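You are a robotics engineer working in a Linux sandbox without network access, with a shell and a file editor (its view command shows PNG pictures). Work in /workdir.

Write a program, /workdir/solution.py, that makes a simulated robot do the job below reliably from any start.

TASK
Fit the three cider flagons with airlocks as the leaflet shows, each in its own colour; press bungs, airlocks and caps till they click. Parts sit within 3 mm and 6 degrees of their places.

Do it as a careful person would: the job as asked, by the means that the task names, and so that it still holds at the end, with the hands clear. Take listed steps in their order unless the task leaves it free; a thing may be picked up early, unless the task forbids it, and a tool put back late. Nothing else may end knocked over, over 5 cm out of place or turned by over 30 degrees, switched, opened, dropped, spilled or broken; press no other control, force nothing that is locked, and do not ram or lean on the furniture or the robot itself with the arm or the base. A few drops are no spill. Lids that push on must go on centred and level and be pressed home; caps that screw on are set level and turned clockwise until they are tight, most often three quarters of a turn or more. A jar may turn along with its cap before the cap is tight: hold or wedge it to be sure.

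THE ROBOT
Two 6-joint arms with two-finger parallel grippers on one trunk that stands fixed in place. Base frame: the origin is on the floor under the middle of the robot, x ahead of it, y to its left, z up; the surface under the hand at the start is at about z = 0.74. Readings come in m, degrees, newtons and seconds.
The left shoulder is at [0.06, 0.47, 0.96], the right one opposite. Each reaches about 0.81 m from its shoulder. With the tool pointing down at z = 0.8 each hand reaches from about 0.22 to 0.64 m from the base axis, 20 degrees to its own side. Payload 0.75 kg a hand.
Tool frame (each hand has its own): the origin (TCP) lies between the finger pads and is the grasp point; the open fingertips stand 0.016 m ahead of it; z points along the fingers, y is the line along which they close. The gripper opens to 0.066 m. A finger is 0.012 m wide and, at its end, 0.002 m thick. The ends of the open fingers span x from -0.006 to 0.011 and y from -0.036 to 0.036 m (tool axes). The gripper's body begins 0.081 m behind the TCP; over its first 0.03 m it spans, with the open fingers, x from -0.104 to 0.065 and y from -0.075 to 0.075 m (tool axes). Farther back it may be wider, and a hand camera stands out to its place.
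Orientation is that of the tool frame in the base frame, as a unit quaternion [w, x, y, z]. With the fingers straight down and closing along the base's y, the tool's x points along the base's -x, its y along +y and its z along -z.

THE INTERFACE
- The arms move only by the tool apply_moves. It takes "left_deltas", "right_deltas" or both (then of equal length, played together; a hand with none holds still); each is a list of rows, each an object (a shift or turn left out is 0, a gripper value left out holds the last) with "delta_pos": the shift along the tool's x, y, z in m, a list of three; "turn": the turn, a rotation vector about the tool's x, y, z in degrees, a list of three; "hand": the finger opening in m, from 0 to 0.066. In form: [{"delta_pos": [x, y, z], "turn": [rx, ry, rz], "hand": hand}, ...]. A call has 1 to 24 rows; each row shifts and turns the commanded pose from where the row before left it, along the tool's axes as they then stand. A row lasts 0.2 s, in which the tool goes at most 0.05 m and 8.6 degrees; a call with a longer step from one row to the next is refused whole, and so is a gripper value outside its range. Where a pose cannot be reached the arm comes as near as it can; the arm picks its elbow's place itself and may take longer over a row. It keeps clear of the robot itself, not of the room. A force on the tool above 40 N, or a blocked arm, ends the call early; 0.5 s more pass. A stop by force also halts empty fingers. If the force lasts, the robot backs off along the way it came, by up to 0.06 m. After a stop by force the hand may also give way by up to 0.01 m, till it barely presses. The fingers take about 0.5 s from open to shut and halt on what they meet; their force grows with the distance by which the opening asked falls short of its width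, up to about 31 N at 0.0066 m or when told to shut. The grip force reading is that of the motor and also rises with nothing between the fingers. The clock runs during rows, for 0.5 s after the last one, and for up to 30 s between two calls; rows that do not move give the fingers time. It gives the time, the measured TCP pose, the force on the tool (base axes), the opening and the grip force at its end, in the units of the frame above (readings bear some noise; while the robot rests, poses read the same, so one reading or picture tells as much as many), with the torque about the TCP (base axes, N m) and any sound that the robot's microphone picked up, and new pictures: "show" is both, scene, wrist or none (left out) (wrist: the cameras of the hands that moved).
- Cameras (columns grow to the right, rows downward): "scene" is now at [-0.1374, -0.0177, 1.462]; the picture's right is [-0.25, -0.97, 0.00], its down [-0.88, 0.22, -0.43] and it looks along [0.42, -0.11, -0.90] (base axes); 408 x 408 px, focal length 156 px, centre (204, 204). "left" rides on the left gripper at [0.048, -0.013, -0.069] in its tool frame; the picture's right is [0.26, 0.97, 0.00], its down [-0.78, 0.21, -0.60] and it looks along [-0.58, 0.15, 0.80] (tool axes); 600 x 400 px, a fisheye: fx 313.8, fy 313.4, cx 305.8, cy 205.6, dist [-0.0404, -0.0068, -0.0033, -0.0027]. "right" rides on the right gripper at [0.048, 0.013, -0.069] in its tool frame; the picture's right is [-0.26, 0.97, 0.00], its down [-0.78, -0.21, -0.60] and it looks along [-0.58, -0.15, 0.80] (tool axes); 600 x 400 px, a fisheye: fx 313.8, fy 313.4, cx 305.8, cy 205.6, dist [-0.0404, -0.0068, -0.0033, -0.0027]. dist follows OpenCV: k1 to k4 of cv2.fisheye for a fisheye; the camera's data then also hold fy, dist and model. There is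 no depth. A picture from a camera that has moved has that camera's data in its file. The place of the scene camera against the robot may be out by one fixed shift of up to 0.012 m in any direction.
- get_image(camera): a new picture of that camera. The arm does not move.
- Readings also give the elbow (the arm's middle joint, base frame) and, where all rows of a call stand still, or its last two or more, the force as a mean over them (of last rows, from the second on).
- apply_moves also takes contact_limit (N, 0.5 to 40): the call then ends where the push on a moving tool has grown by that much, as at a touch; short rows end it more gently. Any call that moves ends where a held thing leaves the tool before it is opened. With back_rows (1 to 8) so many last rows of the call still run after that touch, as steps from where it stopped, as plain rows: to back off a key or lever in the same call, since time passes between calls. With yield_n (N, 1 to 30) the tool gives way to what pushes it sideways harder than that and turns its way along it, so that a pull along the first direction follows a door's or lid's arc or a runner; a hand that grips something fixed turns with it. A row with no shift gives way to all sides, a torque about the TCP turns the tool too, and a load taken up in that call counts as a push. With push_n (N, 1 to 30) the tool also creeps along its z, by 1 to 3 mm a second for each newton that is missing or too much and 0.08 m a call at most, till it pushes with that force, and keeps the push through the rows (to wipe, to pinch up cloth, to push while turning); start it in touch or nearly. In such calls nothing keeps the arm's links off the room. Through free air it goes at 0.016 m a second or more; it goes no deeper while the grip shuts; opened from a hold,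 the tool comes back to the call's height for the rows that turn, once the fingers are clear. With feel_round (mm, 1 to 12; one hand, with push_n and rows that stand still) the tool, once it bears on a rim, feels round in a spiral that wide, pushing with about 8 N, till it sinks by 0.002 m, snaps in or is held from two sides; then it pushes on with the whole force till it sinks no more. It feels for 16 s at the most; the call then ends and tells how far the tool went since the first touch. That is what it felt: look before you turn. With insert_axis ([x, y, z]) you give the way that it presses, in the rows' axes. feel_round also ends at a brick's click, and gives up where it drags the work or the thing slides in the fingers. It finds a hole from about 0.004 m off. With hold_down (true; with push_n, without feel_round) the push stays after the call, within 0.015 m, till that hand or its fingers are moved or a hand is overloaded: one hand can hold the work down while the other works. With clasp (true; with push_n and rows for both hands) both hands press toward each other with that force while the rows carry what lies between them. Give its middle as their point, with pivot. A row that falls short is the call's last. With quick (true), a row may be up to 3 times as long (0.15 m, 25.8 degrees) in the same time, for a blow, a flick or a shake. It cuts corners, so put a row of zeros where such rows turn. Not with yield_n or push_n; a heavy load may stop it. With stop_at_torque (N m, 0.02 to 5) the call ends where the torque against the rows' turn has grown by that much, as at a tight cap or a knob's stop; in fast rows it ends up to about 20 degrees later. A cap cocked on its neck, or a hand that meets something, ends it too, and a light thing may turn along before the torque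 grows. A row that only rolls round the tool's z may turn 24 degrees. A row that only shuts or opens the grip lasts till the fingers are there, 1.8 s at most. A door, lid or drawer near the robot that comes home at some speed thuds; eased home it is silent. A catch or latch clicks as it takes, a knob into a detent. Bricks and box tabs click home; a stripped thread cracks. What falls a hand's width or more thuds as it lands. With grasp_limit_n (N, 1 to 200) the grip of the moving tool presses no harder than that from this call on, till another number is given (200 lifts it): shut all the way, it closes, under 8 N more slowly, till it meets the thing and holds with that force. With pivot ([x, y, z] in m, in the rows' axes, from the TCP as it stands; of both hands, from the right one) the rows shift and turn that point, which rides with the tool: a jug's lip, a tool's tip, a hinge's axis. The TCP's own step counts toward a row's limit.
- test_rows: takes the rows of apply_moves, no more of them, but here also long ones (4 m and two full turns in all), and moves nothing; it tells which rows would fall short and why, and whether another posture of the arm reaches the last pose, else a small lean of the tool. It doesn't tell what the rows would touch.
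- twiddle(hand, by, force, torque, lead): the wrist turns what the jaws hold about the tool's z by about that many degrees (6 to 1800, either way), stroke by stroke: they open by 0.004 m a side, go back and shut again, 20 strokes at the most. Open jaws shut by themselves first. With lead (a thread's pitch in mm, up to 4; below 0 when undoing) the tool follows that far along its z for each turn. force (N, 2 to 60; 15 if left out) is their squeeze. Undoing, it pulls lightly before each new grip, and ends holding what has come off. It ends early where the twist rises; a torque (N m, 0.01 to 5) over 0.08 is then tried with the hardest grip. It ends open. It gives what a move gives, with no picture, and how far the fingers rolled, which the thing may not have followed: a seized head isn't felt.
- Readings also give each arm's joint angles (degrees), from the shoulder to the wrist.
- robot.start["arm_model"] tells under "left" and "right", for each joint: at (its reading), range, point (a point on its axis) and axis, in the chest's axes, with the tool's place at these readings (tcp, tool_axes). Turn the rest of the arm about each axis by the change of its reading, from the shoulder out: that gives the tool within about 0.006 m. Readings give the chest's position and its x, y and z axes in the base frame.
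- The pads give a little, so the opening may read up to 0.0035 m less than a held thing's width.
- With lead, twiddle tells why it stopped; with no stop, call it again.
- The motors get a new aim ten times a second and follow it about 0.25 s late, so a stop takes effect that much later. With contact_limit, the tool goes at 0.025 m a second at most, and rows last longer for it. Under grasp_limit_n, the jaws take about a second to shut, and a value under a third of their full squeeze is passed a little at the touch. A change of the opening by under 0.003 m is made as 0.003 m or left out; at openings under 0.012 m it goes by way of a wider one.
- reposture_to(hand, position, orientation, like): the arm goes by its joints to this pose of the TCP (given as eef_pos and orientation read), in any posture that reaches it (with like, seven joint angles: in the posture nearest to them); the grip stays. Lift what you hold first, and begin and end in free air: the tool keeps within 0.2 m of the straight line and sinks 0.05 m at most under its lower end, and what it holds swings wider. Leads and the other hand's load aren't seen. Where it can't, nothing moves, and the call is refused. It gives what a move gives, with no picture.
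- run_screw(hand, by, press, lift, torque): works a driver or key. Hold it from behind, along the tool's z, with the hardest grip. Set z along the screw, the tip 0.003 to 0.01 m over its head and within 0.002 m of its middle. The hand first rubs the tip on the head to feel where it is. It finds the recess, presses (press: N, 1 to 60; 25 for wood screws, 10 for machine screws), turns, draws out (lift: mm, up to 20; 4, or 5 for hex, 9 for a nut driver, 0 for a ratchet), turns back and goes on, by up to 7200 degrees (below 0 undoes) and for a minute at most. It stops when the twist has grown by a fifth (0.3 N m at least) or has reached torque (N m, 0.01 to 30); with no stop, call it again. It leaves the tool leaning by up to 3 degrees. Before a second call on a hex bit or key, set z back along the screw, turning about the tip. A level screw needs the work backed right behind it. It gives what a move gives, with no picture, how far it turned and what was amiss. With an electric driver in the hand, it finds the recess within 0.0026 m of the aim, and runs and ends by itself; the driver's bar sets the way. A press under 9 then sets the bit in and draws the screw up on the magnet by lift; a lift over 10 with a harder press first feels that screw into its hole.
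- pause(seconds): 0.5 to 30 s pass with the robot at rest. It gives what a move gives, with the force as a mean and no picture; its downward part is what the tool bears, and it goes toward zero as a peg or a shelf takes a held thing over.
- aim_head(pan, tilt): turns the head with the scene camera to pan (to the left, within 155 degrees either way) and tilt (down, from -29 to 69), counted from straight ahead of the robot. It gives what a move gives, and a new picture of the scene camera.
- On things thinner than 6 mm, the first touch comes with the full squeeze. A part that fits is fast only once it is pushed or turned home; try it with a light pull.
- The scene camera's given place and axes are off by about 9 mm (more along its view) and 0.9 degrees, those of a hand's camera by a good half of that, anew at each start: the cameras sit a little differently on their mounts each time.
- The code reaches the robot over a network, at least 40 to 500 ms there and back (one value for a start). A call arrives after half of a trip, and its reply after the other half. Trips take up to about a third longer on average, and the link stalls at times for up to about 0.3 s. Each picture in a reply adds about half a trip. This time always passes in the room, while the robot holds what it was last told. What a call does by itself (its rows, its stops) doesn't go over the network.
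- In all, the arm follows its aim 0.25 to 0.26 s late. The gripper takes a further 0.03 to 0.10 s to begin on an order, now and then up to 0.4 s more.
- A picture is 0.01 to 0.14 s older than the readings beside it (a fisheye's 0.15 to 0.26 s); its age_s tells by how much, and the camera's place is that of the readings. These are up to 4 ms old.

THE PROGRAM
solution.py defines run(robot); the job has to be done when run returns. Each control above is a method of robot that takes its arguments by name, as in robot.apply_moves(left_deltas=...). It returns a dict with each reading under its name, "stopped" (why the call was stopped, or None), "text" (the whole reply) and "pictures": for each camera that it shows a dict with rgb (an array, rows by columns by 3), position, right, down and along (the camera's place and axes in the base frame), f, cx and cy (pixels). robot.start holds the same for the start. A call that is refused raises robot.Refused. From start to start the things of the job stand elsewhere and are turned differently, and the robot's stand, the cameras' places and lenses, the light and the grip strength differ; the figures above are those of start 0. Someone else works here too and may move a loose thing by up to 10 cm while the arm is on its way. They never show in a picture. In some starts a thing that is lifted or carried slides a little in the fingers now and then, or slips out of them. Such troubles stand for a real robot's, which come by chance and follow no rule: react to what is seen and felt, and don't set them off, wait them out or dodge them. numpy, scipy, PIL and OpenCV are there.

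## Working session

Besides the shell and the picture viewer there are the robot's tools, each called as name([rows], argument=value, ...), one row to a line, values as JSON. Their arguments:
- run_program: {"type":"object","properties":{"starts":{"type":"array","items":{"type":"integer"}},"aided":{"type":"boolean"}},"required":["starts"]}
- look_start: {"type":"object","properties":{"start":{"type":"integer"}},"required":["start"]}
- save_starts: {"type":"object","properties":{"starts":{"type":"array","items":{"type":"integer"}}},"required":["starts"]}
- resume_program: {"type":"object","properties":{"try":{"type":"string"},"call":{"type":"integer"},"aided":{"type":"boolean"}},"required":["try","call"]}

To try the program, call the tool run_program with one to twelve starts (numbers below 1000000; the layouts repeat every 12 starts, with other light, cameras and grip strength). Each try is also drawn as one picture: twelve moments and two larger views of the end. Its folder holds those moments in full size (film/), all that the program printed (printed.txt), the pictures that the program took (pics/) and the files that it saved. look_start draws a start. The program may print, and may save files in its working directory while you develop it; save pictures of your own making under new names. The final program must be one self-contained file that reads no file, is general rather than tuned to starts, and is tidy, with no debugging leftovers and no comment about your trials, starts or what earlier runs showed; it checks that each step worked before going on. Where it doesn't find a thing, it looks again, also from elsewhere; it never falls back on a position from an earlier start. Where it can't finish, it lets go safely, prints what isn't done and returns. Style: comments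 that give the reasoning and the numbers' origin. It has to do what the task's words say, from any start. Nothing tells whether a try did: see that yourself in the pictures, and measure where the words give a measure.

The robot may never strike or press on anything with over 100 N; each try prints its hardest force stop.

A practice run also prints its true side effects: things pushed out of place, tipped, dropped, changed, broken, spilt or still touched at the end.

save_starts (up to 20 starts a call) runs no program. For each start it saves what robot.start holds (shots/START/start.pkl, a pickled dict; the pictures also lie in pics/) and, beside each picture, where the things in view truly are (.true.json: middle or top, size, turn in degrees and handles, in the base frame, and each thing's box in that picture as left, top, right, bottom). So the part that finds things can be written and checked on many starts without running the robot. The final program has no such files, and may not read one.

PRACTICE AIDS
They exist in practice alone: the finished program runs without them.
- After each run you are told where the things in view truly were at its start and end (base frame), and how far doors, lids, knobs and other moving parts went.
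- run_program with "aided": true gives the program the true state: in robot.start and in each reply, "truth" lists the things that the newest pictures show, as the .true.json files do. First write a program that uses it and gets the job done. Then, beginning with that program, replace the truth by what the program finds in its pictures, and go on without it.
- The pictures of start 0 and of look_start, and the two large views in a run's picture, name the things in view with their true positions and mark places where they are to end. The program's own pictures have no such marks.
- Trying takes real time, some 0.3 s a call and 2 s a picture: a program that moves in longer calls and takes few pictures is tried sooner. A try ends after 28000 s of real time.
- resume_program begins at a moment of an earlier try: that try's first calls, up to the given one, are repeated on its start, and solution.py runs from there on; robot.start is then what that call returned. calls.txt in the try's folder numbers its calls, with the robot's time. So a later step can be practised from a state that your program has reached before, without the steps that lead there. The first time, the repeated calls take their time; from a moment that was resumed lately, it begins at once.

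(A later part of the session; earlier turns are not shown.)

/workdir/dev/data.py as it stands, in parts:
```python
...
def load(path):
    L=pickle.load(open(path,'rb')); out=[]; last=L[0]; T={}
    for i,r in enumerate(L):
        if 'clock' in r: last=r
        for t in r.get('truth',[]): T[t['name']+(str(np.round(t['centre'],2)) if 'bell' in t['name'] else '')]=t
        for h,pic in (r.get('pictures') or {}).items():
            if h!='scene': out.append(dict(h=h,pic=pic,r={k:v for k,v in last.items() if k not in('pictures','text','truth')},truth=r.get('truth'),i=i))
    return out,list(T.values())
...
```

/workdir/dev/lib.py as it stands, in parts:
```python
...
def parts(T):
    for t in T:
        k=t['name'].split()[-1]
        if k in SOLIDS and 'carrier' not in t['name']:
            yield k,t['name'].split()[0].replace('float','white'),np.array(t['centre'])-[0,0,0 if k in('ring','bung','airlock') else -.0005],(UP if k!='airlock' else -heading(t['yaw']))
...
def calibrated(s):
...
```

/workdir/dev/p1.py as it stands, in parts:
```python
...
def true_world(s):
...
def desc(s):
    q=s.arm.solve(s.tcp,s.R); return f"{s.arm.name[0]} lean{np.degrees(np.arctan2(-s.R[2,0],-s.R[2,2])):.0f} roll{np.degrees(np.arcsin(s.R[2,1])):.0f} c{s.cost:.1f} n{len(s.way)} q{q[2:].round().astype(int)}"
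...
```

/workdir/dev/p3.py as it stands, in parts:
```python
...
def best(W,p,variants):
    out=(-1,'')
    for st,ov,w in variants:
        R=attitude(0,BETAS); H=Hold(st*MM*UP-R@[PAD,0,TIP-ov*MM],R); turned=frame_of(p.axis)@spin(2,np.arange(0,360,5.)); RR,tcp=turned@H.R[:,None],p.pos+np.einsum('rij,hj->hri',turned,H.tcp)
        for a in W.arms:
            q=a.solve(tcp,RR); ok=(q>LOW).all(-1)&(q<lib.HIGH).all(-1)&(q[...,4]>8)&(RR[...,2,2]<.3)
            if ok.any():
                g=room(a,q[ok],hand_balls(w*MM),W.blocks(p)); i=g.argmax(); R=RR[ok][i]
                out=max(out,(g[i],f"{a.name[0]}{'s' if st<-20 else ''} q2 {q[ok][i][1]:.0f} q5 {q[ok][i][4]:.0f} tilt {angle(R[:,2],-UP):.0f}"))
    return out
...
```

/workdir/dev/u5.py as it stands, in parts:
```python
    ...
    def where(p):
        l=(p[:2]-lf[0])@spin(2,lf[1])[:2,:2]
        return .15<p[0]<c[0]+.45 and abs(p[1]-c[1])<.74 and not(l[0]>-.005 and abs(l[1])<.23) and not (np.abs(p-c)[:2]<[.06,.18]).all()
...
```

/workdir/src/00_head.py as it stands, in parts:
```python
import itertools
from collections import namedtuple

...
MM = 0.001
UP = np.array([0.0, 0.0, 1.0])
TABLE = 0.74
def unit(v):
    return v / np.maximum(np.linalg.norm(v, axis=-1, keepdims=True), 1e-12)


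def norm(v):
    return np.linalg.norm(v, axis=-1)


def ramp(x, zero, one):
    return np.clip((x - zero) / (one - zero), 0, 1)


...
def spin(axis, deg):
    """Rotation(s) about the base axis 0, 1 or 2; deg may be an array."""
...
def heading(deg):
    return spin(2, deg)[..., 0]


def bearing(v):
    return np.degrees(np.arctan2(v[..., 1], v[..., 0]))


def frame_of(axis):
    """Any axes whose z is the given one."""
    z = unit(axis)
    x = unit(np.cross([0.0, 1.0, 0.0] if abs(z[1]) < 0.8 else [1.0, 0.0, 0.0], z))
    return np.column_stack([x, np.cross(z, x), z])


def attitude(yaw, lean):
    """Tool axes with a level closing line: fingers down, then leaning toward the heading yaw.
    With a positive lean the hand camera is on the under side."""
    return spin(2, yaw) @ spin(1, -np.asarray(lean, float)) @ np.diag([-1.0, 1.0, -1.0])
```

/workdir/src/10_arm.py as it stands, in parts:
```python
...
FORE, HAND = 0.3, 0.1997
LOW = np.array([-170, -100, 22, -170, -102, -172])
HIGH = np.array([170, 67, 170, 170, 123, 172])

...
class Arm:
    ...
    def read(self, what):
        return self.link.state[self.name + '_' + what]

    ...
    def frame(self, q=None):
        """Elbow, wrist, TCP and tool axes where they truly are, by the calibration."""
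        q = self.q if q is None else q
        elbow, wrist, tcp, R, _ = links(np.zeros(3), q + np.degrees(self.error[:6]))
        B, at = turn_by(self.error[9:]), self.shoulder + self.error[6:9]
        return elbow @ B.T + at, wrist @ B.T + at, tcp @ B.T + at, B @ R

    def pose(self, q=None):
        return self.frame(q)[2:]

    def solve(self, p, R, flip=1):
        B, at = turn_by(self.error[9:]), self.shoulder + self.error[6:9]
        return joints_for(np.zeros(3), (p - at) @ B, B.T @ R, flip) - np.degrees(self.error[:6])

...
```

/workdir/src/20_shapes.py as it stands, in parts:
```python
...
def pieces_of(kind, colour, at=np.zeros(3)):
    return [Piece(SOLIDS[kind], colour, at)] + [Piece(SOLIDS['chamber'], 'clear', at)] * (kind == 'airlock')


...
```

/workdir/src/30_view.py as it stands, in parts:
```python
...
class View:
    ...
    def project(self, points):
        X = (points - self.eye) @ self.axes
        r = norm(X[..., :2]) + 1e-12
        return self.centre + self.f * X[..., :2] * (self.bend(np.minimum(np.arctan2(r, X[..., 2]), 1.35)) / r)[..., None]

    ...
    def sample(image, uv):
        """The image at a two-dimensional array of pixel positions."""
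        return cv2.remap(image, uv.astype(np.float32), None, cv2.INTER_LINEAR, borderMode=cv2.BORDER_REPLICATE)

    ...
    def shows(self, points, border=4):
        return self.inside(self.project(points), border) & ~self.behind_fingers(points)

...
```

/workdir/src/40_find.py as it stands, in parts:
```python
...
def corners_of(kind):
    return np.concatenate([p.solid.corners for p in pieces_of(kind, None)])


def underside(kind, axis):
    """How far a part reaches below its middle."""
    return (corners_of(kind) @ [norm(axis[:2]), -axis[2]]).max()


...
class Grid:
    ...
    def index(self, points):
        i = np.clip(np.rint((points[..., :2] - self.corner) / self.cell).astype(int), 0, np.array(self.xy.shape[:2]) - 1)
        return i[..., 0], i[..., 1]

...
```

```bash
cd /workdir; python - <<'E'
s=open('/workdir/src/10_arm.py').read()
s=s.replace("HIGH = np.array([170, 67, 170, 170, 123, 172])","HIGH = np.array([172, 69.5, 170, 172, 123, 173])").replace("LOW = np.array([-170, -100, 22, -170, -102, -172])","LOW = np.array([-172, -100, 20, -172, 8, -173])")
open('/workdir/src/10_arm.py','w').write(s)
s=open('/workdir/src/00_head.py').read()
s=s.replace("import itertools\n","import copy\nimport itertools\n")
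open('/workdir/src/00_head.py','w').write(s)
E
cat > src/50_plan.py <<'E'


# ---------------------------------------------------------------- planning
# Per kind, in the leaflet's order (mm): its middle above the mouth when home, how far above home it
# first meets what it goes onto, how far above home it is let go, and its grips. A grip is a place on
# the part's axis, how far the fingertips reach past it (short of the table and of what the part goes
# onto) and the width there. Only the first grip will do for fitting; the others are for fetching.
Kind = namedtuple('Kind', 'seat meets release grips')
KINDS = {name: Kind(*(np.array(value) * MM for value in row)) for name, row in {
    'ring': (-22, 28, 4, [(2, 3.5, 56)]),
    'bung': (-1, 14, 4, [(6.5, 4, 36)]),
    'airlock': (29, 18, 2, [(16, 8, 34), (26, 6, 34), (-25, 5, 9.4)]),
    'bell': (52, 34, 8, [(14, 5, 22)]),
    'cap': (68, 8, 1, [(2, 6, 41)])}.items()}
STEPS = list(KINDS)
TIP, PAD = 18 * MM, 2.5 * MM            # where the fingertips bear along z, and the pads' middle along x
TIGHT, ROOMY = 3 * MM, 25 * MM          # clearance for a slow, watched move and for a fast one
ROLLS, BETAS = np.arange(-180, 180, 7.5), np.arange(-180, 180, 5.0)
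END, BOARD = 0.169, 0.012               # the carrier's end boards: their place along the row, their thickness

# A hold is the TCP and the tool's axes in the part's own frame, with the width between the pads.
Hold = namedtuple('Hold', 'tcp R span')
# A stance is where a hand is to stand, and the way from there into free air.
Stance = namedtuple('Stance', 'arm tcp R hold way cost')
Leg = namedtuple('Leg', 'take site give cost')
# What stands on the table is made of blocks: a rectangle of half sides a and b, grown by a radius,
# up to a top. With a slope, a shrinks with the height.
Block = namedtuple('Block', 'xy yaw a b radius top slope', defaults=(0.0,))


def holds_for(grips):
    """Holds across the part's axis, with the fingers at every angle to that axis."""
    return [Hold(station * UP - R @ [PAD, 0, TIP - overlap], R, span)
            for station, overlap, span in grips for R in attitude(0, BETAS)]


def opening(span):
    return min(span + 13 * MM, 0.066)


def box_skin(*ranges):
    axes = [np.linspace(low, high, int((high - low) / 20 + 1.7)) for low, high in ranges]
    return [[*p, 3] for p in itertools.product(*axes) if any(c in r for c, r in zip(p, ranges))]


# The hand as balls (x, y, z, radius), measured in pictures taken by the other hand: the fingers'
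# rail, the fisheye camera, the bracket on the other side, and the wrist.
BODY = np.array(box_skin((-50, 30), (-78, 78), (-110, -73)) + box_skin((35, 65), (-30, 30), (-97, -70))
                + box_skin((-120, -50), (-45, 45), (-140, -81)) + [[0, 0, z, 53] for z in (-135, -165, -200)]) * MM


def hand_balls(width, kind=None, hold=None):
    """The hand, with its fingers and the part between them as balls of no radius."""
    points = []
    for z in np.array([18, 14, 9, 3, -5, -15, -25, -35, -45, -55, -65]) * MM:
        x0, x1, y0, y1 = (np.interp(-z, -FINGER[:, 0], FINGER[:, i]) for i in range(1, 5))
        points += [[x, side * (width / 2 + y), z] for side in (-1, 1)
                   for x, y in ((x0, y0), (x1, y0), (x0, y1), (x1, y1), ((x0 + x1) / 2, y1))]
    if kind:
        rim = corners_of(kind)[ConvexHull(corners_of(kind)).vertices]
        skin = np.concatenate([r * heading(np.arange(0, 360, 30)) + z * UP for r, z in rim])
        points += list((skin - hold.tcp) @ hold.R)
    return np.r_[np.c_[points, np.zeros(len(points))], BODY]


def beside(block, x, y, z=TABLE):
    """The level distance from a block's side, below zero within it."""
    u, v = np.abs(spin(2, -block.yaw)[:2, :2] @ [x - block.xy[0], y - block.xy[1]])
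    u, v = u - block.a + block.slope * (z - TABLE), v - block.b
    return np.hypot(u.clip(0), v.clip(0)) + np.maximum(u, v).clip(None, 0) - block.radius


def room(arm, q, balls, blocks):
    """Clearance, up to 2 * ROOMY, of the hand and forearm at each row of joint angles. The table's
    height is known best, and fingers have to come close to it: their first millimetres count fourfold."""
    least = np.full(len(q), -np.inf)
    able = np.flatnonzero(((q >= LOW) & (q <= HIGH)).all(1))
    if len(able):
        elbow, wrist, tcp, R = arm.frame(q[able])
        forearm = wrist[:, None] + np.linspace(0.1, 1, 7)[:, None] * (elbow - wrist)[:, None]
        points = np.concatenate([tcp[:, None] + balls[:, :3] @ np.swapaxes(R, 1, 2), forearm], 1)
        radius = np.r_[balls[:, 3], [0.04] * 7]
        gap = np.minimum(points[..., 2] - TABLE - radius, 2 * ROOMY)
        gap = np.where(radius > 0, gap, np.maximum(gap, np.minimum(4 * gap, 0.015)))
        # The bracket can swing into the forearm, which is 0.035 m in radius.
        bracket, line = points[:, np.flatnonzero(balls[:, 0] < -0.11)] - wrist[:, None], unit(elbow - wrist)[:, None]
        folded = norm(bracket - (bracket * line).sum(2).clip(0)[..., None] * line).min(1) < 0.045
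        live = np.flatnonzero(~folded & (gap.min(1) > -0.01))
        x, y, z = np.moveaxis(points[live], 2, 0).reshape(3, -1)
        near, radius = gap[live].ravel(), np.tile(radius, len(live))
        for block in blocks:
            size = np.hypot(block.a, block.b) + block.radius + 4 * ROOMY
            i = np.flatnonzero(z - radius < block.top + 2 * ROOMY)
            i = i[(np.abs(x[i] - block.xy[0]) < size) & (np.abs(y[i] - block.xy[1]) < size)]
            if len(i):
                aside, above = beside(block, x[i], y[i], z[i]), z[i] - block.top
                away = np.hypot(aside.clip(0), above.clip(0)) + np.maximum(aside, above).clip(None, 0)
                near[i] = np.minimum(near[i], away - radius[i])
        least[able[live]] = near.reshape(-1, points.shape[1]).min(1)
    return least


def strain(q):
    """The cost of a posture: a stretched elbow, a straight wrist and near stops leave no way to correct."""
    stops = np.minimum(HIGH - q, q - LOW)
    cost = 2 * ramp(q[..., 2], 45, 22) ** 2 + 3 * ramp(q[..., 4], 45, 15) ** 2 + (q[..., 5] / 300) ** 2
    cost = cost + 2 * (ramp(stops / [1, 0.5, 1, 1.5, 1, 1.5], 15, 0) ** 2).sum(-1)
    return np.where((q[..., 4] > 15) & (stops > [2, 1.5, 2, 6, 2, 6]).all(-1), cost, np.inf)


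def squeeze(gap):
    return np.where(gap >= TIGHT, 8 * ramp(gap, 16 * MM, TIGHT) ** 2, np.inf)


class Site:
    """A pose of a part, with the cost of every way to have it in a hand there: by arm, hold and roll
    about the part's axis. rise is how far the hand has to come straight down; bias is a cost per hold."""

    def __init__(self, arms, kind, holds, pos, axis, blocks, rise=0.0, bias=0.0):
        self.arms, self.kind, self.holds, self.pos, self.axis = arms, kind, holds, pos, axis
        self.blocks, self.rise, self.ways = blocks, rise, {}
        turned, (tcp, R, spans) = frame_of(axis) @ spin(2, ROLLS), (np.array(column) for column in zip(*holds))
        self.R, self.tcp = turned @ R[:, None], pos + np.einsum('rij,hj->hri', turned, tcp)
        down, slant = -self.R[..., 2, 2], np.abs(self.R[..., 2, 1])
        self.cost = np.repeat([np.where((down > -0.3) & (slant < 0.8), 5 * slant ** 2, np.inf) + np.c_[bias]], len(arms), 0)
        for (arm, cost), span in itertools.product(zip(arms, self.cost), np.unique(spans)):
            i = np.nonzero(np.isfinite(cost) & (spans == span)[:, None])
            q = arm.solve(self.tcp[i], self.R[i])
            effort = np.maximum(strain(q), strain(arm.solve(self.tcp[i] + rise * UP, self.R[i])))
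            able = np.isfinite(effort)
            effort[able] += squeeze(room(arm, q[able], hand_balls(opening(span)), blocks))
            cost[i] += effort

    def stance(self, a, h):
        """The best stance for this arm and hold, or None if its way out made it dearer than it seemed."""
        r = self.cost[a, h].argmin()
        arm, tcp, R, hold = self.arms[a], self.tcp[h, r], self.R[h, r], self.holds[h]
        if (a, h, r) not in self.ways:
            self.ways[a, h, r], extra = way_out(arm, tcp, R, hand_balls(opening(hold.span), self.kind, hold), self.blocks, self.rise)
            self.cost[a, h, r] += extra
            if extra > 0.3:
                return None
        return Stance(arm, tcp, R, hold, self.ways[a, h, r], self.cost[a, h, r])

    def best(self):
        while np.isfinite(self.cost).any():
            stance = self.stance(*np.unravel_index(self.cost.argmin(), self.cost.shape)[:2])
            if stance:
                return stance
        return None


def way_out(arm, tcp, R, balls, blocks, rise):
    """Shifts of the TCP, a centimetre apart, that lead into free air with the hand's axes kept: first
    straight up by rise, or else between the fingers' planes, then wherever there is most room.
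    Also gives what it costs that the way is tighter than its start."""
    way = [z * UP for z in np.linspace(0, rise, int(np.ceil(rise / 0.01)) + 1)]
    ways = unit(np.array(list(itertools.product((-1, -0.4, 0, 0.4, 1), (-1, -0.4, 0, 0.4, 1), (0.6,)))))
    between = -spin(1, np.arange(-90, 91, 15.0))[..., 2] @ R.T
    liked = unit(0.3 * UP - R[:, 2])
    first = least = max(room(arm, arm.solve(tcp + max(rise, 4 * MM) * UP, R)[None], balls, blocks)[0], 0)
    while len(way) < 32:
        moves = ways if rise or len(way) > 2 else between[between[:, 2] > 0.4]
        q = arm.solve(tcp + way[-1] + 0.01 * moves, R)
        gap = np.where(q[:, 4] > 12, room(arm, q, balls, blocks), -np.inf)
        if not (gap >= min(TIGHT, first - MM)).any():
            break
        best = np.argmax(np.minimum(gap, ROOMY) + 0.008 * moves @ liked + 0.003 * moves[:, 2])
        way.append(way[-1] + 0.01 * moves[best])
        least = min(least, gap[best])
        if gap[best] >= ROOMY and norm(way[-1]) > max(rise + 0.025, 0.055):
            return np.array(way), float(squeeze(max(least, TIGHT)) - squeeze(max(first, TIGHT)))
    return None, np.inf


def first_leg(sites, direct=True):
    """The first leg of the cheapest chain of moves from sites[0] to sites[1], by way of at most two
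    of the other sites. Each move costs 2 on top of its two stances."""
    table = np.array([s.cost.min(2).ravel() for s in sites])
    while True:
        moves = np.array([2 + (row + table).min(1) for row in table])
        moves[1] = np.inf
        moves[0, 1] = moves[0, 1] if direct else np.inf
        np.fill_diagonal(moves, 0)
        moves[:, 0] = np.inf
        totals = moves[0][:, None] + moves + moves[:, 1]
        if not np.isfinite(totals.min()):
            return None
        chain = list(dict.fromkeys([0, *np.unravel_index(totals.argmin(), totals.shape), 1]))
        stances = [sites[i].stance(*np.unravel_index((table[u] + table[v]).argmin(), sites[0].cost.shape[:2]))
                   for u, v in zip(chain, chain[1:]) for i in (u, v)]
        if all(stances):
            return Leg(stances[0], sites[chain[1]], stances[1], totals.min())
        table[chain] = [sites[i].cost.min(2).ravel() for i in chain]


def route(arm, start, goal, balls, blocks):
    """A joint path in free air: straight if that is clear, else by postures above its two ends."""
    ends = room(arm, np.array([start, goal]), balls, blocks)

    def above(q):
        tcp, R = arm.pose(q)
        inward = unit((arm.shoulder - tcp) * [1, 1, 0])
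        lifted = [arm.solve(tcp + up * UP + back * inward, R) for up in (0.05, 0.11, 0.2) for back in (0, 0.06, 0.14)]
        return [q] + [v for v in lifted if np.isfinite(strain(v))] + [np.r_[q[0], -15, 70, q[3], min(q[4], 80), q[5]]]

    def clear(a, b):
        if (id(a), id(b)) not in known:
            q = np.linspace(a, b, int(np.abs(b - a).max() / 1.5) + 2)
            tcp = arm.pose(q)[0]
            # Near an end that is itself tight, the room has only to grow from there.
            need = np.minimum.reduce([np.full(len(q), ROOMY)] + [
                gap - 2 * MM + 0.2 * norm(tcp - arm.pose(end)[0]) for gap, end in zip(ends.clip(-0.01), (start, goal))])
            known[id(a), id(b)] = (room(arm, q, balls, blocks) >= need).all()
        return known[id(a), id(b)]

    known, middle = {}, np.r_[(start[0] + goal[0]) / 2, -15, 70, 0, 60, (start[5] + goal[5]) / 2]
    paths = [[start, u, *via, v, goal] for u, v, via in itertools.product(above(start), above(goal), ([], [middle]))]
    paths.sort(key=lambda p: (np.abs(np.diff(p, axis=0)) * [2, 2, 2, 1, 1, 1]).max(1).sum())
    for path in paths:
        if all(a is b or clear(a, b) for a, b in zip(path, path[1:])):
            return [b for a, b in zip(path, path[1:]) if a is not b]
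    return None


class Part:
    """pos is None while it isn't known where the part is; flagon is the one that it has gone onto."""

    def __init__(self, kind, colour):
        self.kind, self.colour, self.name = kind, colour, colour + ' ' + kind
        self.pos, self.axis, self.flagon, self.home = None, UP, None, False

    def body(self):
        return pieces_of(self.kind, self.colour), self.pos, frame_of(self.axis)

    def block(self):
        radius, half = corners_of(self.kind).max(0)
        top = self.pos[2] + underside(self.kind, -self.axis)
        if abs(self.axis[2]) > 0.95:
            return Block(self.pos, 0, 0, 0, radius, top)
        return Block(self.pos, bearing(self.axis), half - radius / 3, radius * 2 / 3, radius / 3, top)


class World:
    """What is where. The flagons are numbered along the row's y, from the robot's right."""

    def __init__(self, arms):
        self.arms, self.row, self.axes, self.colours, self.bare, self.kept = arms, None, np.eye(3), None, None, []
        self.fixtures = [Block(arm.shoulder, 0, 0, 0, 0.09, 0.98) for arm in arms]
        self.parts = [Part(kind, 'white' if kind == 'bell' else colour) for kind in STEPS for colour in COLOURS]

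    def mouth(self, k):
        return self.row + (k - 1) * PITCH * self.axes[:, 1]

    def seat(self, k, kind):
        return self.mouth(k) + KINDS[kind].seat * UP

    def loose(self, but=None):
        return [p for p in self.parts if p.pos is not None and p.flagon is None and p is not but]

    def body(self, but=None):
        """The three flagons, with what has gone onto them, as one rigid body."""
        pieces = [Piece(SOLIDS['flagon'], 'brown', np.array([0, k * PITCH, 0])) for k in (-1, 0, 1)]
        for p in self.parts:
            if p.flagon is not None and p is not but:
                pieces += pieces_of(p.kind, p.colour, np.array([0, (p.flagon - 1) * PITCH, KINDS[p.kind].seat]))
        return pieces, self.row, self.axes

    def carrier(self):
        return Block(self.row, bearing(self.axes[:, 0]), 0.058, END + BOARD / 2, 0, TABLE + 0.038)

    def blocks(self, but=None, target=None, upto=None, ends=(-1, 1)):
        """All that is in the way. upto counts that step as done on all flagons. The tower that is the
        target is taken lower, since the fingers are meant to come close to its top."""
        blocks = self.fixtures + [p.block() for p in self.loose(but)] + [self.carrier()]
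        blocks += [blocks[-1]._replace(xy=self.row + end * END * self.axes[:, 1], b=BOARD / 2, top=TABLE + 0.06) for end in ends]
        for k in range(3):
            kinds = {p.kind for p in self.parts if p.flagon == k and p is not but} | set(STEPS[:STEPS.index(upto) + 1] if upto else [])
            tower = [(0.018, 0.0)] + [corners_of(kind).max(0) + [0, KINDS[kind].seat] for kind in kinds]
            tower = [(r, top - 0.03 * (k == target)) for r, top in tower] + [(0.045, -0.055), (0.04, -0.044), (0.03, -0.035)]
            blocks += [Block(self.mouth(k), 0, 0, 0, r, MOUTH + top) for r, top in tower]
        return blocks

    def pick_site(self, part, upto=None):
        holds = holds_for(KINDS[part.kind].grips)
        return Site(self.arms, part.kind, holds, part.pos, part.axis, self.blocks(part, upto=upto),
                    bias=1.0 * (np.arange(len(holds)) >= len(BETAS)))

    def seat_site(self, part, k, holds, arms, upto=None):
        """Going onto a flagon. The camera sees both the part and its goal best with the fingers about
        10 degrees from the axis, or with them across the axis and the camera on top."""
        size = KINDS[part.kind]
        beta = [np.degrees(np.arctan2(-h.R[2, 0], -h.R[2, 2])) for h in holds]
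        bias = np.interp(beta, (-110, -90, -65, -45, -25, -5, 10, 25, 45, 60, 90), (3, 0.6, 0.6, 1.5, 3, 0.5, 0, 0.3, 2, 6, 12))
        bias[[(h.tcp + h.R[:, 2] * TIP)[2] < size.grips[0, 0] - 0.018 for h in holds]] = np.inf
        return Site(arms, part.kind, holds, self.seat(k, part.kind) + size.release * UP, UP, self.blocks(part, k, upto),
                    size.meets - size.release + 12 * MM, bias)

    def rest_sites(self, part, holds, arms, near, upto=None):
        """Free places on the table to put the part down on: some that both arms reach, some near one."""
        xy = np.stack(np.mgrid[0.24:0.62:0.01, -0.7:0.7:0.01], -1).reshape(-1, 2)
        blocks = self.blocks(part, upto=upto)
        gap = np.minimum.reduce([beside(b, *xy.T) - 0.15 * (b.top - TABLE) for b in blocks + self.kept]) - norm(corners_of(part.kind)).max()
        reach = np.array([norm(xy - arm.shoulder[:2]) for arm in self.arms])
        merit = np.where((gap > 0.008) & self.bare(xy) & (reach.min(0) > 0.27),
                         gap.clip(None, 0.04) - 0.1 * norm(xy - near[:2]), -np.inf)
        upset = part.kind != 'airlock' and part.axis[2] < -0.5
        axes = list(heading(np.arange(0, 360, 30))) if part.kind == 'airlock' or upset else []
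        axes += [UP] * (part.kind != 'airlock')
        sites = []
        for far in [reach.max(0), *reach] * (1 if len(axes) > 1 else 3):
            i = np.argmax(merit - 0.4 * (far - 0.5).clip(0))
            if np.isfinite(merit[i]):
                sites += [Site(arms, part.kind, holds, np.r_[xy[i], TABLE + underside(part.kind, axis)], axis, blocks) for axis in axes]
            merit[norm(xy - xy[i]) < 0.05] = -np.inf
        return sites

    def plan(self, part, k, upto=None):
        """The next leg of a part's way onto flagon k. With upto, a leg to a place on the table from
        which it can still be had once that step is done."""
        sites = [self.pick_site(part)]
        sites.append(self.seat_site(part, k, sites[0].holds, self.arms, upto))
        leg = None if upto else first_leg(sites)
        if (leg is None or leg.cost > 7) and sites[0].best():
            leg = first_leg(sites + self.rest_sites(part, sites[0].holds, self.arms, self.mouth(k), upto), not upto)
        return leg

    def trouble(self, part, upto=None):
        """The cost of the easiest way to take a part up."""
        stance = self.pick_site(part, upto).best()
        return stance.cost if stance else 40.0

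    def swung(self, end, pull):
        """The world with one end of the carrier swung toward the robot, about its other end."""
        world, pivot = copy.copy(self), self.row - end * END * self.axes[:, 1]
        turn = spin(2, np.degrees(end * pull / (2 * END)))
        world.row, world.axes = pivot + turn @ (self.row - pivot), turn @ self.axes
        return world

    def handle(self, end, pull):
        """The stance for pinching that end's board which holds good all through the swing."""
        holds = holds_for([(x, 5 * MM, BOARD) for x in (-0.042, -0.025, 0.025, 0.042)])
        before, after = (Site(self.arms, None, holds, w.mouth(1) * [1, 1, 0] + end * END * w.axes[:, 1] + (TABLE + 0.052) * UP,
                              w.axes[:, 0], w.blocks(ends=[-end])) for w in (self, self.swung(end, pull)))
        before.cost = np.maximum(before.cost, after.cost) + np.where(np.abs(before.R[..., 2, 1]) > 0.3, np.inf, 0)
        return before.best()

    def swept(self, worlds):
        """The loose parts that the carrier would touch in any of these worlds."""
        return [p for p in self.loose() if min(beside(w.carrier(), *(p.pos + s * p.axis * corners_of(p.kind)[:, 1].max())[:2, None])[0]
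                                               for w in worlds for s in (-1, 1)) < corners_of(p.kind)[:, 0].max() + 6 * MM
                and (p.pos - self.row) @ self.axes[:, 0] < 0]

    def swings_for(self, stuck):
        """Swings of the carrier's ends that give the hand room at parts behind it, and the parts that
        have to be cleared away first. A swing costs 4 with its undoing, a part to clear 3."""
        best = (sum(map(self.trouble, stuck)), [], [])
        for pulls in sorted(itertools.product((0, 0.045, 0.07, 0.095), repeat=2), key=sum)[1:]:
            swings, worlds = [(end, pull) for end, pull in zip((-1, 1), pulls) if pull], [self]
            for swing in swings:
                worlds.append(worlds[-1].swung(*swing))
            clear = self.swept(worlds[1:])
            for world in worlds[1:]:
                world.parts = [p for p in self.parts if p not in clear]
            cost = 4 * len(swings) + 3 * len(clear) + 15 * sum(pulls)
            if cost < best[0]:
                cost += sum(worlds[-1].trouble(p) for p in stuck)
                if cost < best[0] and all(w.swung(end, -pull).handle(end, pull) for w, (end, pull) in zip(worlds[1:], swings)):
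                    best = (cost, swings, clear)
        return best[1:]
E
cat > dev/p4.py <<'E'
from p1 import *
def target(W,p): return 2-COLOURS.index(p.colour) if p.colour!='white' else min(set(range(3))-{x.flagon for x in W.parts if x.kind=='bell'})
def do(W,Q,p,upto=None):
    for i in range(4):
        t0=time.time(); k=target(W,p); leg=W.plan(p,k,upto)
        if leg is None: print('  FAIL',p.name,p.pos,upto); return False
        a=leg.take.arm; g=lambda s:a.solve(s.tcp+s.way[-1],s.R); w=opening(leg.take.hold.span)
        r1=route(a,Q[a],g(leg.take),hand_balls(w),W.blocks()); r2=route(a,g(leg.take),g(leg.give),hand_balls(leg.take.hold.span,p.kind,leg.take.hold),W.blocks(p)); Q[a]=g(leg.give)
        seat=leg.site.rise>0; W.n+=1
        if V or not r1 or not r2 or leg.take.cost>6 or leg.give.cost>6: print('  ',p.name,upto or '',desc(leg.take),'->',desc(leg.give),'SEAT' if seat else leg.site.pos[:2],r1 and len(r1),r2 and len(r2),'t%.0f'%(time.time()-t0))
        p.pos,p.axis=leg.site.pos,leg.site.axis
        if seat: p.flagon=k; return True
        if upto: return True
V=sys.argv[1]=='v'
for s in map(int,sys.argv[2:]):
    W=true_world(s); t0=time.time(); Q={a:np.array([0,-10,80,0,80,0.]) for a in W.arms}; print(s); W.n=0; x0=W.row[0]
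    W.bare=lambda xy:(np.abs(xy[:,1]-W.row[1])<.7)&(xy[:,0]>x0-.175)
    stuck=[p for p in W.loose() if W.trouble(p)>7]
    if stuck:
        sw,cl=W.swings_for(stuck); print('  stuck',[(p.name,round(W.trouble(p),1)) for p in stuck],sw,[p.name for p in cl],'t%.0f'%(time.time()-t0))
        if sw:
            W2=W
            for x in sw: W2=W2.swung(*x); W.kept.append(W2.carrier())
            for p in cl: do(W,Q,p,'cap')
            home=W.row,W.axes; W.kept.append(W.carrier()); print('   handle',desc(W.handle(*sw[0]))); W.row,W.axes=W2.row,W2.axes
            for p in stuck: do(W,Q,p,'cap')
            W.row,W.axes=home; W.kept=[]
    for st in STEPS:
        if st in('bung','airlock'):
            for p in W.loose():
                l=W.trouble(p,st)
                if l>4 and l>W.trouble(p)+4: print('   early',p.name,round(l,1)); do(W,Q,p,'cap')
        for p in [p for p in W.parts if p.kind==st]: do(W,Q,p)
    print('  moves',W.n,'t %.0f'%(time.time()-t0))
E
python dev/p4.py q 0 1 2 3 4 5 > /tmp/a 2>&1 & python dev/p4.py q 6 7 8 9 10 11 >/tmp/b 2>&1; wait; cat /tmp/a /tmp/b | cut -c1-200
```

```text
0
  moves 16 t 18
1
  FAIL red bung [ 0.56 -0.09  0.75] None
  moves 17 t 19
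2
  moves 16 t 15
3
  stuck [('green airlock', np.float64(8.2)), ('white bell', 40.0), ('green cap', 40.0)] [(-1, 0.095)] ['purple cap'] t5
   handle r lean60 roll7 c3.4 n7 q[ 108 -104   46  152]
  FAIL green airlock [ 0.72 -0.2   0.76] cap
   white bell cap l lean15 roll0 c7.2 n7 q[31 -8 69 31] -> l lean15 roll0 c0.1 n7 q[  79   16   64 -115] [0.33 0.06] 1 3 t2
   green airlock  r lean0 roll45 c7.1 n7 q[47 26 25 56] -> r lean0 roll-0 c0.0 n7 q[82  0 55 -5] [ 0.33 -0.09] 2 3 t13
  moves 20 t 56
4
  stuck [('purple airlock', 40.0)] [(1, 0.095)] ['red ring', 'red cap'] t4
   handle l lean75 roll0 c3.3 n7 q[ 105  109   64 -153]
  FAIL purple airlock [ 0.64 -0.01  0.76] cap
  FAIL purple airlock [ 0.64 -0.01  0.76] None
  moves 18 t 42
5
  moves 16 t 16
6
  stuck [('red airlock', 40.0), ('purple cap', 40.0)] [(-1, 0.095)] ['purple airlock'] t7
  FAIL purple airlock [ 0.33 -0.07  0.76] cap
   handle r lean-20 roll7 c3.0 n7 q[46 16 90 25]
  FAIL red airlock [ 0.55 -0.01  0.76] cap
  FAIL red airlock [ 0.55 -0.01  0.76] None
  moves 15 t 73
7
  stuck [('purple ring', 40.0), ('green airlock', 40.0)] [(-1, 0.07)] ['purple cap'] t6
   handle r lean75 roll0 c3.3 n7 q[ 105 -109   64  153]
  FAIL green airlock [ 0.48 -0.15  0.76] cap
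  FAIL green airlock [ 0.48 -0.15  0.76] None
  moves 18 t 48
8
  moves 15 t 13
9
  stuck [('purple airlock', 40.0)] [(1, 0.095)] ['purple cap'] t4
   handle l lean-20 roll7 c3.1 n7 q[ 67  16  48 117]
  FAIL purple airlock [ 0.63 -0.05  0.76] cap
  FAIL purple airlock [ 0.63 -0.05  0.76] None
  moves 17 t 43
10
  stuck [('purple ring', 40.0)] [(1, 0.07)] [] t4
   handle l lean-20 roll-7 c3.0 n7 q[ 46 -16  90 -25]
  moves 16 t 17
11
  moves 16 t 24
```

```bash
cd /workdir; python - <<'E'
s=open('/workdir/src/50_plan.py').read()
s=s.replace("""            kinds = {p.kind for p in self.parts if p.flagon == k and p is not but} | set(STEPS[:STEPS.index(upto) + 1] if upto else [])
""","""            kinds = {p.kind for p in self.parts if p.flagon == k and p is not but}
            kinds |= set(STEPS[:STEPS.index(upto) + (k != target)] if upto else [])
""")
s=s.replace('''    def plan(self, part, k, upto=None):
        """The next leg of a part's way onto flagon k. With upto, a leg to a place on the table from
        which it can still be had once that step is done."""
        sites = [self.pick_site(part)]
''','''    def plan(self, part, k, early=False):
        """The next leg of a part's way onto flagon k. early asks for a leg to a place on the table
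        from which it can be fitted when its turn has come."""
        sites, upto = [self.pick_site(part)], part.kind if early else None
''').replace("leg = None if upto else first_leg(sites)","leg = None if early else first_leg(sites)").replace("self.mouth(k), upto), not upto)","self.mouth(k), upto), not early)")
open('/workdir/src/50_plan.py','w').write(s)
E
cat > dev/p5.py <<'E'
from p1 import *
W=true_world(1); x0=W.row[0]; W.bare=lambda xy:(np.abs(xy[:,1]-W.row[1])<.7)&(xy[:,0]>x0-.175)
p=W.parts[3]; print(p.name,desc(W.pick_site(p).best()),W.trouble(p,'ring'))
W=true_world(7); p=[p for p in W.parts if p.name=='green airlock'][0]; S=W.pick_site(p); print(p.pos,p.axis,W.fixtures[2],np.isfinite(S.cost).sum(),S.cost.min())
for i in np.argsort(S.cost.ravel())[:6]:
    a,h,r=np.unravel_index(i,S.cost.shape); arm=W.arms[a]; H=S.holds[h]; B=hand_balls(opening(H.span),'airlock',H); R=S.R[h,r]
    print(a,h,r,S.cost[a,h,r],R[:,2],[round(1000*room(arm,arm.solve(S.tcp[h,r]+z*UP,R)[None],B,S.blocks)[0],1) for z in(0,.004,.01,.02,.03,.04,.06)])
E
python dev/p5.py
```

```text
red bung r lean25 roll0 c5.3 n7 q[ 39  25  67 -76] 40.0
[ 0.48 -0.15  0.76] [-1.    0.05 -0.  ] Block(xy=array([ 0.49, -0.27,  0.75]), yaw=-90.0, a=0.095, b=0.03, radius=0, top=0.766, slope=0.0) 0 inf
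0 0 0 inf [-1.    0.05  0.  ] [np.float64(-inf), np.float64(-inf), np.float64(-inf), np.float64(-inf), np.float64(-inf), np.float64(-inf), np.float64(-inf)]
0 0 1 inf [-1.    0.05  0.  ] [np.float64(-inf), np.float64(-inf), np.float64(-inf), np.float64(-inf), np.float64(-inf), np.float64(-inf), np.float64(-inf)]
0 0 2 inf [-1.    0.05  0.  ] [np.float64(-inf), np.float64(-inf), np.float64(-inf), np.float64(-inf), np.float64(-inf), np.float64(-inf), np.float64(-inf)]
0 0 3 inf [-1.    0.05  0.  ] [np.float64(-inf), np.float64(-inf), np.float64(-inf), np.float64(-inf), np.float64(-inf), np.float64(-inf), np.float64(-inf)]
0 0 4 inf [-1.    0.05  0.  ] [np.float64(-inf), np.float64(-inf), np.float64(-inf), np.float64(-inf), np.float64(-inf), np.float64(-inf), np.float64(-inf)]
0 0 5 inf [-1.    0.05  0.  ] [np.float64(-inf), np.float64(-inf), np.float64(-inf), np.float64(-inf), np.float64(-inf), np.float64(-inf), np.float64(-inf)]
```

```bash
cd /workdir; python - <<'E'
s=open('/workdir/src/50_plan.py').read()
s=s.replace("TIGHT, ROOMY = 3 * MM, 25 * MM ","TIGHT, ROOMY = 1 * MM, 25 * MM ").replace("8 * ramp(gap, 16 * MM, TIGHT) ** 2","11 * ramp(gap, 16 * MM, TIGHT) ** 2")
s=s.replace("return min(span + 13 * MM, 0.066)","return min(1.15 * span + 7 * MM, 0.066)")
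open('/workdir/src/50_plan.py','w').write(s)
s=open('/workdir/dev/p4.py').read()
s=s.replace("if st in('bung','airlock'):","if st in('ring','bung','airlock'):").replace("W.trouble(p)>7]","W.trouble(p)>8]")
open('/workdir/dev/p4.py','w').write(s)
E
python dev/p5.py | cut -c1-250 | sed 's/np.float64//g'; python dev/p4.py q 1 3 4 > /tmp/a 2>&1 & python dev/p4.py q 6 7 9 10 >/tmp/b 2>&1; wait; cat /tmp/a /tmp/b | sed 's/np.float64//g'| cut -c1-200
```

```text
red bung r lean25 roll0 c5.5 n7 q[ 39  25  67 -76] 10.422446324232927
[ 0.48 -0.15  0.76] [-1.    0.05 -0.  ] Block(xy=array([ 0.49, -0.27,  0.75]), yaw=-90.0, a=0.095, b=0.03, radius=0, top=0.766, slope=0.0) 22 10.911954824663319
0 159 23 10.911954824663319 [-0.25  0.14 -0.96] [(0.6), (1.8), (4.0), (7.4), (10.3), (10.3), (15.6)]
0 160 23 11.049671747504712 [-0.17  0.14 -0.98] [(0.6), (2.0), (4.0), (7.4), (9.9), (10.3), (15.6)]
0 201 47 11.109881282412129 [-0.25  0.14 -0.96] [(0.6), (1.9), (4.0), (7.4), (10.3), (10.3), (15.6)]
0 161 23 11.171105134350935 [-0.08  0.13 -0.99] [(0.6), (2.5), (4.0), (7.4), (9.6), (10.3), (15.6)]
0 200 47 11.198768554457468 [-0.17  0.14 -0.98] [(0.6), (2.2), (4.0), (7.4), (10.3), (10.3), (15.6)]
0 199 47 11.272263602675702 [-0.08  0.13 -0.99] [(0.6), (2.7), (4.0), (7.4), (8.7), (10.3), (15.6)]
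1
   early red bung 10.4
  moves 19 t 24
3
  stuck [('white bell', 40.0), ('green cap', 40.0)] [(-1, 0.095)] ['purple cap'] t5
   handle r lean-20 roll-0 c3.6 n7 q[  87  -21   44 -119]
   white bell cap l lean15 roll0 c7.4 n7 q[31 -8 69 31] -> l lean15 roll0 c0.1 n7 q[  79   16   64 -115] [0.33 0.06] 1 3 t3
   green airlock  r lean0 roll45 c6.4 n7 q[47 26 25 56] -> r lean0 roll-0 c0.0 n7 q[82  0 55 -5] [ 0.33 -0.09] 2 3 t11
  moves 20 t 39
4
  stuck [('purple airlock', 40.0)] [(1, 0.095)] ['red ring', 'red cap'] t3
   handle l lean75 roll0 c3.4 n7 q[ 105  109   64 -153]
  moves 20 t 34
6
  stuck [('red airlock', 40.0), ('purple cap', (9.9))] [(-1, 0.07)] ['purple airlock'] t7
   handle r lean-15 roll7 c3.7 n7 q[55 14 81 25]
  moves 18 t 46
7
  stuck [('purple ring', 40.0), ('green airlock', (10.9))] [(-1, 0.07)] ['purple cap'] t7
   handle r lean75 roll0 c3.4 n7 q[ 105 -109   64  153]
   green airlock cap r lean-5 roll-7 c7.5 n8 q[46 -3 82 40] -> r lean-5 roll-7 c0.2 n7 q[117   1  47  59] [ 0.38 -0.45] 2 1 t11
  moves 20 t 40
9
  stuck [('purple airlock', 40.0)] [(1, 0.095)] ['purple cap'] t5
   handle l lean-20 roll-0 c3.6 n7 q[ 58  19  59 117]
  moves 19 t 35
10
  stuck [('purple ring', 40.0)] [(1, 0.07)] [] t4
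   handle l lean-15 roll-7 c3.7 n7 q[ 55 -14  81 -25]
  moves 16 t 18
```

```bash
cd /workdir; python - <<'E'
import pickle
L=pickle.load(open('runs/018_start0/log.pkl','rb'))
for r in L:
    if 'heard' in r.get('text',''): print({k:v for k,v in r.items() if k not in('truth','text','pictures','_call')}); print(r['text'][:200]); break
for f in('runs/019_start0','runs/020_start0'):
  for r in pickle.load(open(f+'/log.pkl','rb'))[1:]:
    if r.get('stopped') or 'reach' in r['text']: print(r['stopped'],'|',[l for l in r['text'].split('\n') if not l.startswith(('left','right_','clock','chest','head'))])
E
grep -n "def run" -A32 runs/008_start0/solution.py | cut -c1-170
cat > dev/w4.py <<'E'
from lib import *
for s in (0,3,7,10):
    arms,V,S,T=calibrated(s); tr={t['name']:t for t in T}; c=tr['flagon carrier']['centre']
    zs=np.arange(50,95,3); o=[]
    for z in zs:
        t=0
        for k,col in zip((1,0,-1),COLOURS):
            n=heading(np.arange(0,360,10)); P=np.r_[c[:2],TABLE+z*MM]+[0,k*PITCH,0]+.044*n
            for v in S:
                ok=v.shows(P)&((unit(v.eye-P)*n).sum(1)>.3)
                t+=(v.sample(v.paint[col],v.project(P)[None])[0]*ok).sum()
        o.append(int(t))
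    print(dict(zip(zs.tolist(),o)))
E
python dev/w4.py
```

```text
{'stopped': None, 'clock': 239.9, 'left_eef_pos': [0.3005, 0.6502, 1.0952], 'left_orientation': [-0.008, -0.259, 0.966, -0.001], 'left_ft_force': [-0.2, 0.5, 0.3], 'left_wrist_torque': [-0.01, -0.05, 0.01], 'left_width': 0.0661, 'left_grasp_force': 0.1, 'left_joint angles': [-36.7, -10.3, 0.0, 94.7, -0.2, 96.5, -6.7], 'left_elbow': [0.0641, 0.473, 1.266], 'right_eef_pos': [0.3987, -0.295, 0.9608], 'right_orientation': [0.194, -0.219, 0.956, 0.029], 'right_ft_force': [1.2, -0.6, 12.7], 'right_wrist_torque': [-0.18, 0.34, -0.02], 'right_width': 0.0395, 'right_grasp_force': 30.7, 'right_joint angles': [28.8, -5.7, 0.0, 119.1, -4.2, 44.1, 5.4], 'right_elbow': [0.0859, -0.4559, 1.264], "right joints allow a turn about the tool's z of": [170.0, -180.0], 'chest position': [-0.0002, -0.0002, 0.96], 'chest axes': [[1.0, 0.0, 0.0002], [0.0, 1.0, 0.0], [-0.0002, 0.0, 1.0]], 'head pan, tilt': [-14.2, 64.6], 'heard': 'snap, pop'}
clock: 239.9
left_eef_pos: [0.3005, 0.6502, 1.0952]
left_orientation: [-0.008, -0.259, 0.966, -0.001]
left_ft_force: [-0.2, 0.5, 0.3]
left_wrist_torque: [-0.01, -0.05, 0.01]
left_width: 0.0661
left_gr
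stopped in row 3 (right hand): the force on the tool passed its limit at 40 N (the readings are from after the stop); the commanded pose is now the measured one | ["right joints allow a turn about the tool's z of: [140.0, -200.0]", 'stops so far: 1, the hardest at 40 N', 'stopped in row 3 (right hand): the force on the tool passed its limit at 40 N (the readings are from after the stop); the commanded pose is now the measured one']
stopped in row 3 (right hand): the force on the tool passed its limit at 40 N (the readings are from after the stop); the commanded pose is now the measured one | ["right joints allow a turn about the tool's z of: [230.0, -110.0]", 'stops so far: 2, the hardest at 40 N', 'stopped in row 3 (right hand): the force on the tool passed its limit at 40 N (the readings are from after the stop); the commanded pose is now the measured one']
None | ["right hand out of reach, approached as far as the arm can: row 1 (row 1: the arm can't take that pose from this posture; short by 0.006 m and 2.0 degrees)", "right joints allow a turn about the tool's z of: [350.0, -340.0]"]
94:def run(robot):
95-    b=D(robot); rng=np.random.default_rng(int(abs(robot.start['left_eef_pos'][0])*1e4))
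96-    def pol(h,bear,r,z,pitch,yawk=1,roll=0):
97-        s=1 if h=='right' else -1; t=np.radians(s*bear)
98-        return np.array([SH[h][0]+r*np.cos(t),SH[h][1]+r*np.sin(t),z]),ori(s*bear*yawk,pitch,s*roll)
99-    for h in ('left','right'): b.repost(h,ik(h,*pol(h,-20,0.33,1.12,-10)))
100-    T={}
101-    def note():
102-        for t in b.log[-1]['truth']: T[t['name']+(str(np.round(t['centre'],2)) if 'bell' in t['name'] else '')]=t
103-    for h in ('right','left'):
104-        s=1 if h=='right' else -1
105-        for i,k in enumerate([(-20,.33,1.12,-10),(15,.33,1.12,-10),(55,.36,1.12,-10,.6),(45,.5,1.08,10),(15,.5,1.08,10),(-15,.5,1.08,10)]):
106-            b.to(h,*pol(h,*k),pic=h); note()
107-            if i==1:
108-                b.width(h,0.03); b.call('get_image',camera=h); b.width(h,0.066)
109-        c=np.array(T['flagon carrier']['centre']); F=np.array([c[0],c[1]-s*0.11,0.88])
110-        b.to(h,*pol(h,15,.45,1.1,10))
111-        y=radial(h,F)
112-        for dz,pitch,dy,roll in ((.13,10,0,0),(.07,25,0,0),(.07,45,-25,0),(.09,25,0,55),(.09,25,0,-55),(.13,30,0,-120),(.13,40,25,0)):
113-            p=F+[0,0,dz]; R=ori(y+s*dy,pitch,s*roll)
114-            for back in (0,0.03,0.06,0.09,0.12,0.15):
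115-                q=p-back*rz(y)[:,0]
116-                if okik(h,q,R): b.to(h,q,R,pic=h); break
117-        b.to(h,*pol(h,15,.45,1.1,10))
118-        n=0
119-        for t in list(T.values()):
120-            p=np.array(t['centre']); d=p-c
121-            if t['name'].split()[-1] not in('ring','bung','cap','bell','airlock') or n>=2: continue
122-            if not(d[1]>0.3 or (d[1]<-0.3 and abs(d[0])>0.08)) or d[0]>0.13: continue
123-            q=np.array([p[0],p[1],0.85]); R=ori(radial(h,p),25)
124-            if okik(h,q,R) and okik(h,q+[0,0,.2],R):
125-                b.to(h,q+[0,0,.2],R); b.to(h,q+[0,0,.1],R); b.to(h,q,R,pic=h); b.to(h,q+[0,0,.1],R); b.to(h,q+[0,0,.2],R); n+=1
126-        b.to(h,*pol(h,15,.45,1.12,10)); b.to(h,*pol(h,-20,0.33,1.12,-10))
{50: 0, 53: 0, 56: 0, 59: 0, 62: 2, 65: 15, 68: 26, 71: 28, 74: 22, 77: 4, 80: 0, 83: 0, 86: 0, 89: 0, 92: 0}
{50: 0, 53: 0, 56: 0, 59: 0, 62: 0, 65: 12, 68: 52, 71: 69, 74: 35, 77: 3, 80: 0, 83: 0, 86: 0, 89: 0, 92: 0}
{50: 0, 53: 0, 56: 0, 59: 0, 62: 4, 65: 18, 68: 33, 71: 39, 74: 17, 77: 1, 80: 0, 83: 0, 86: 0, 89: 0, 92: 0}
{50: 0, 53: 0, 56: 0, 59: 1, 62: 14, 65: 41, 68: 71, 71: 77, 74: 41, 77: 4, 80: 0, 83: 0, 86: 0, 89: 0, 92: 0}
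```

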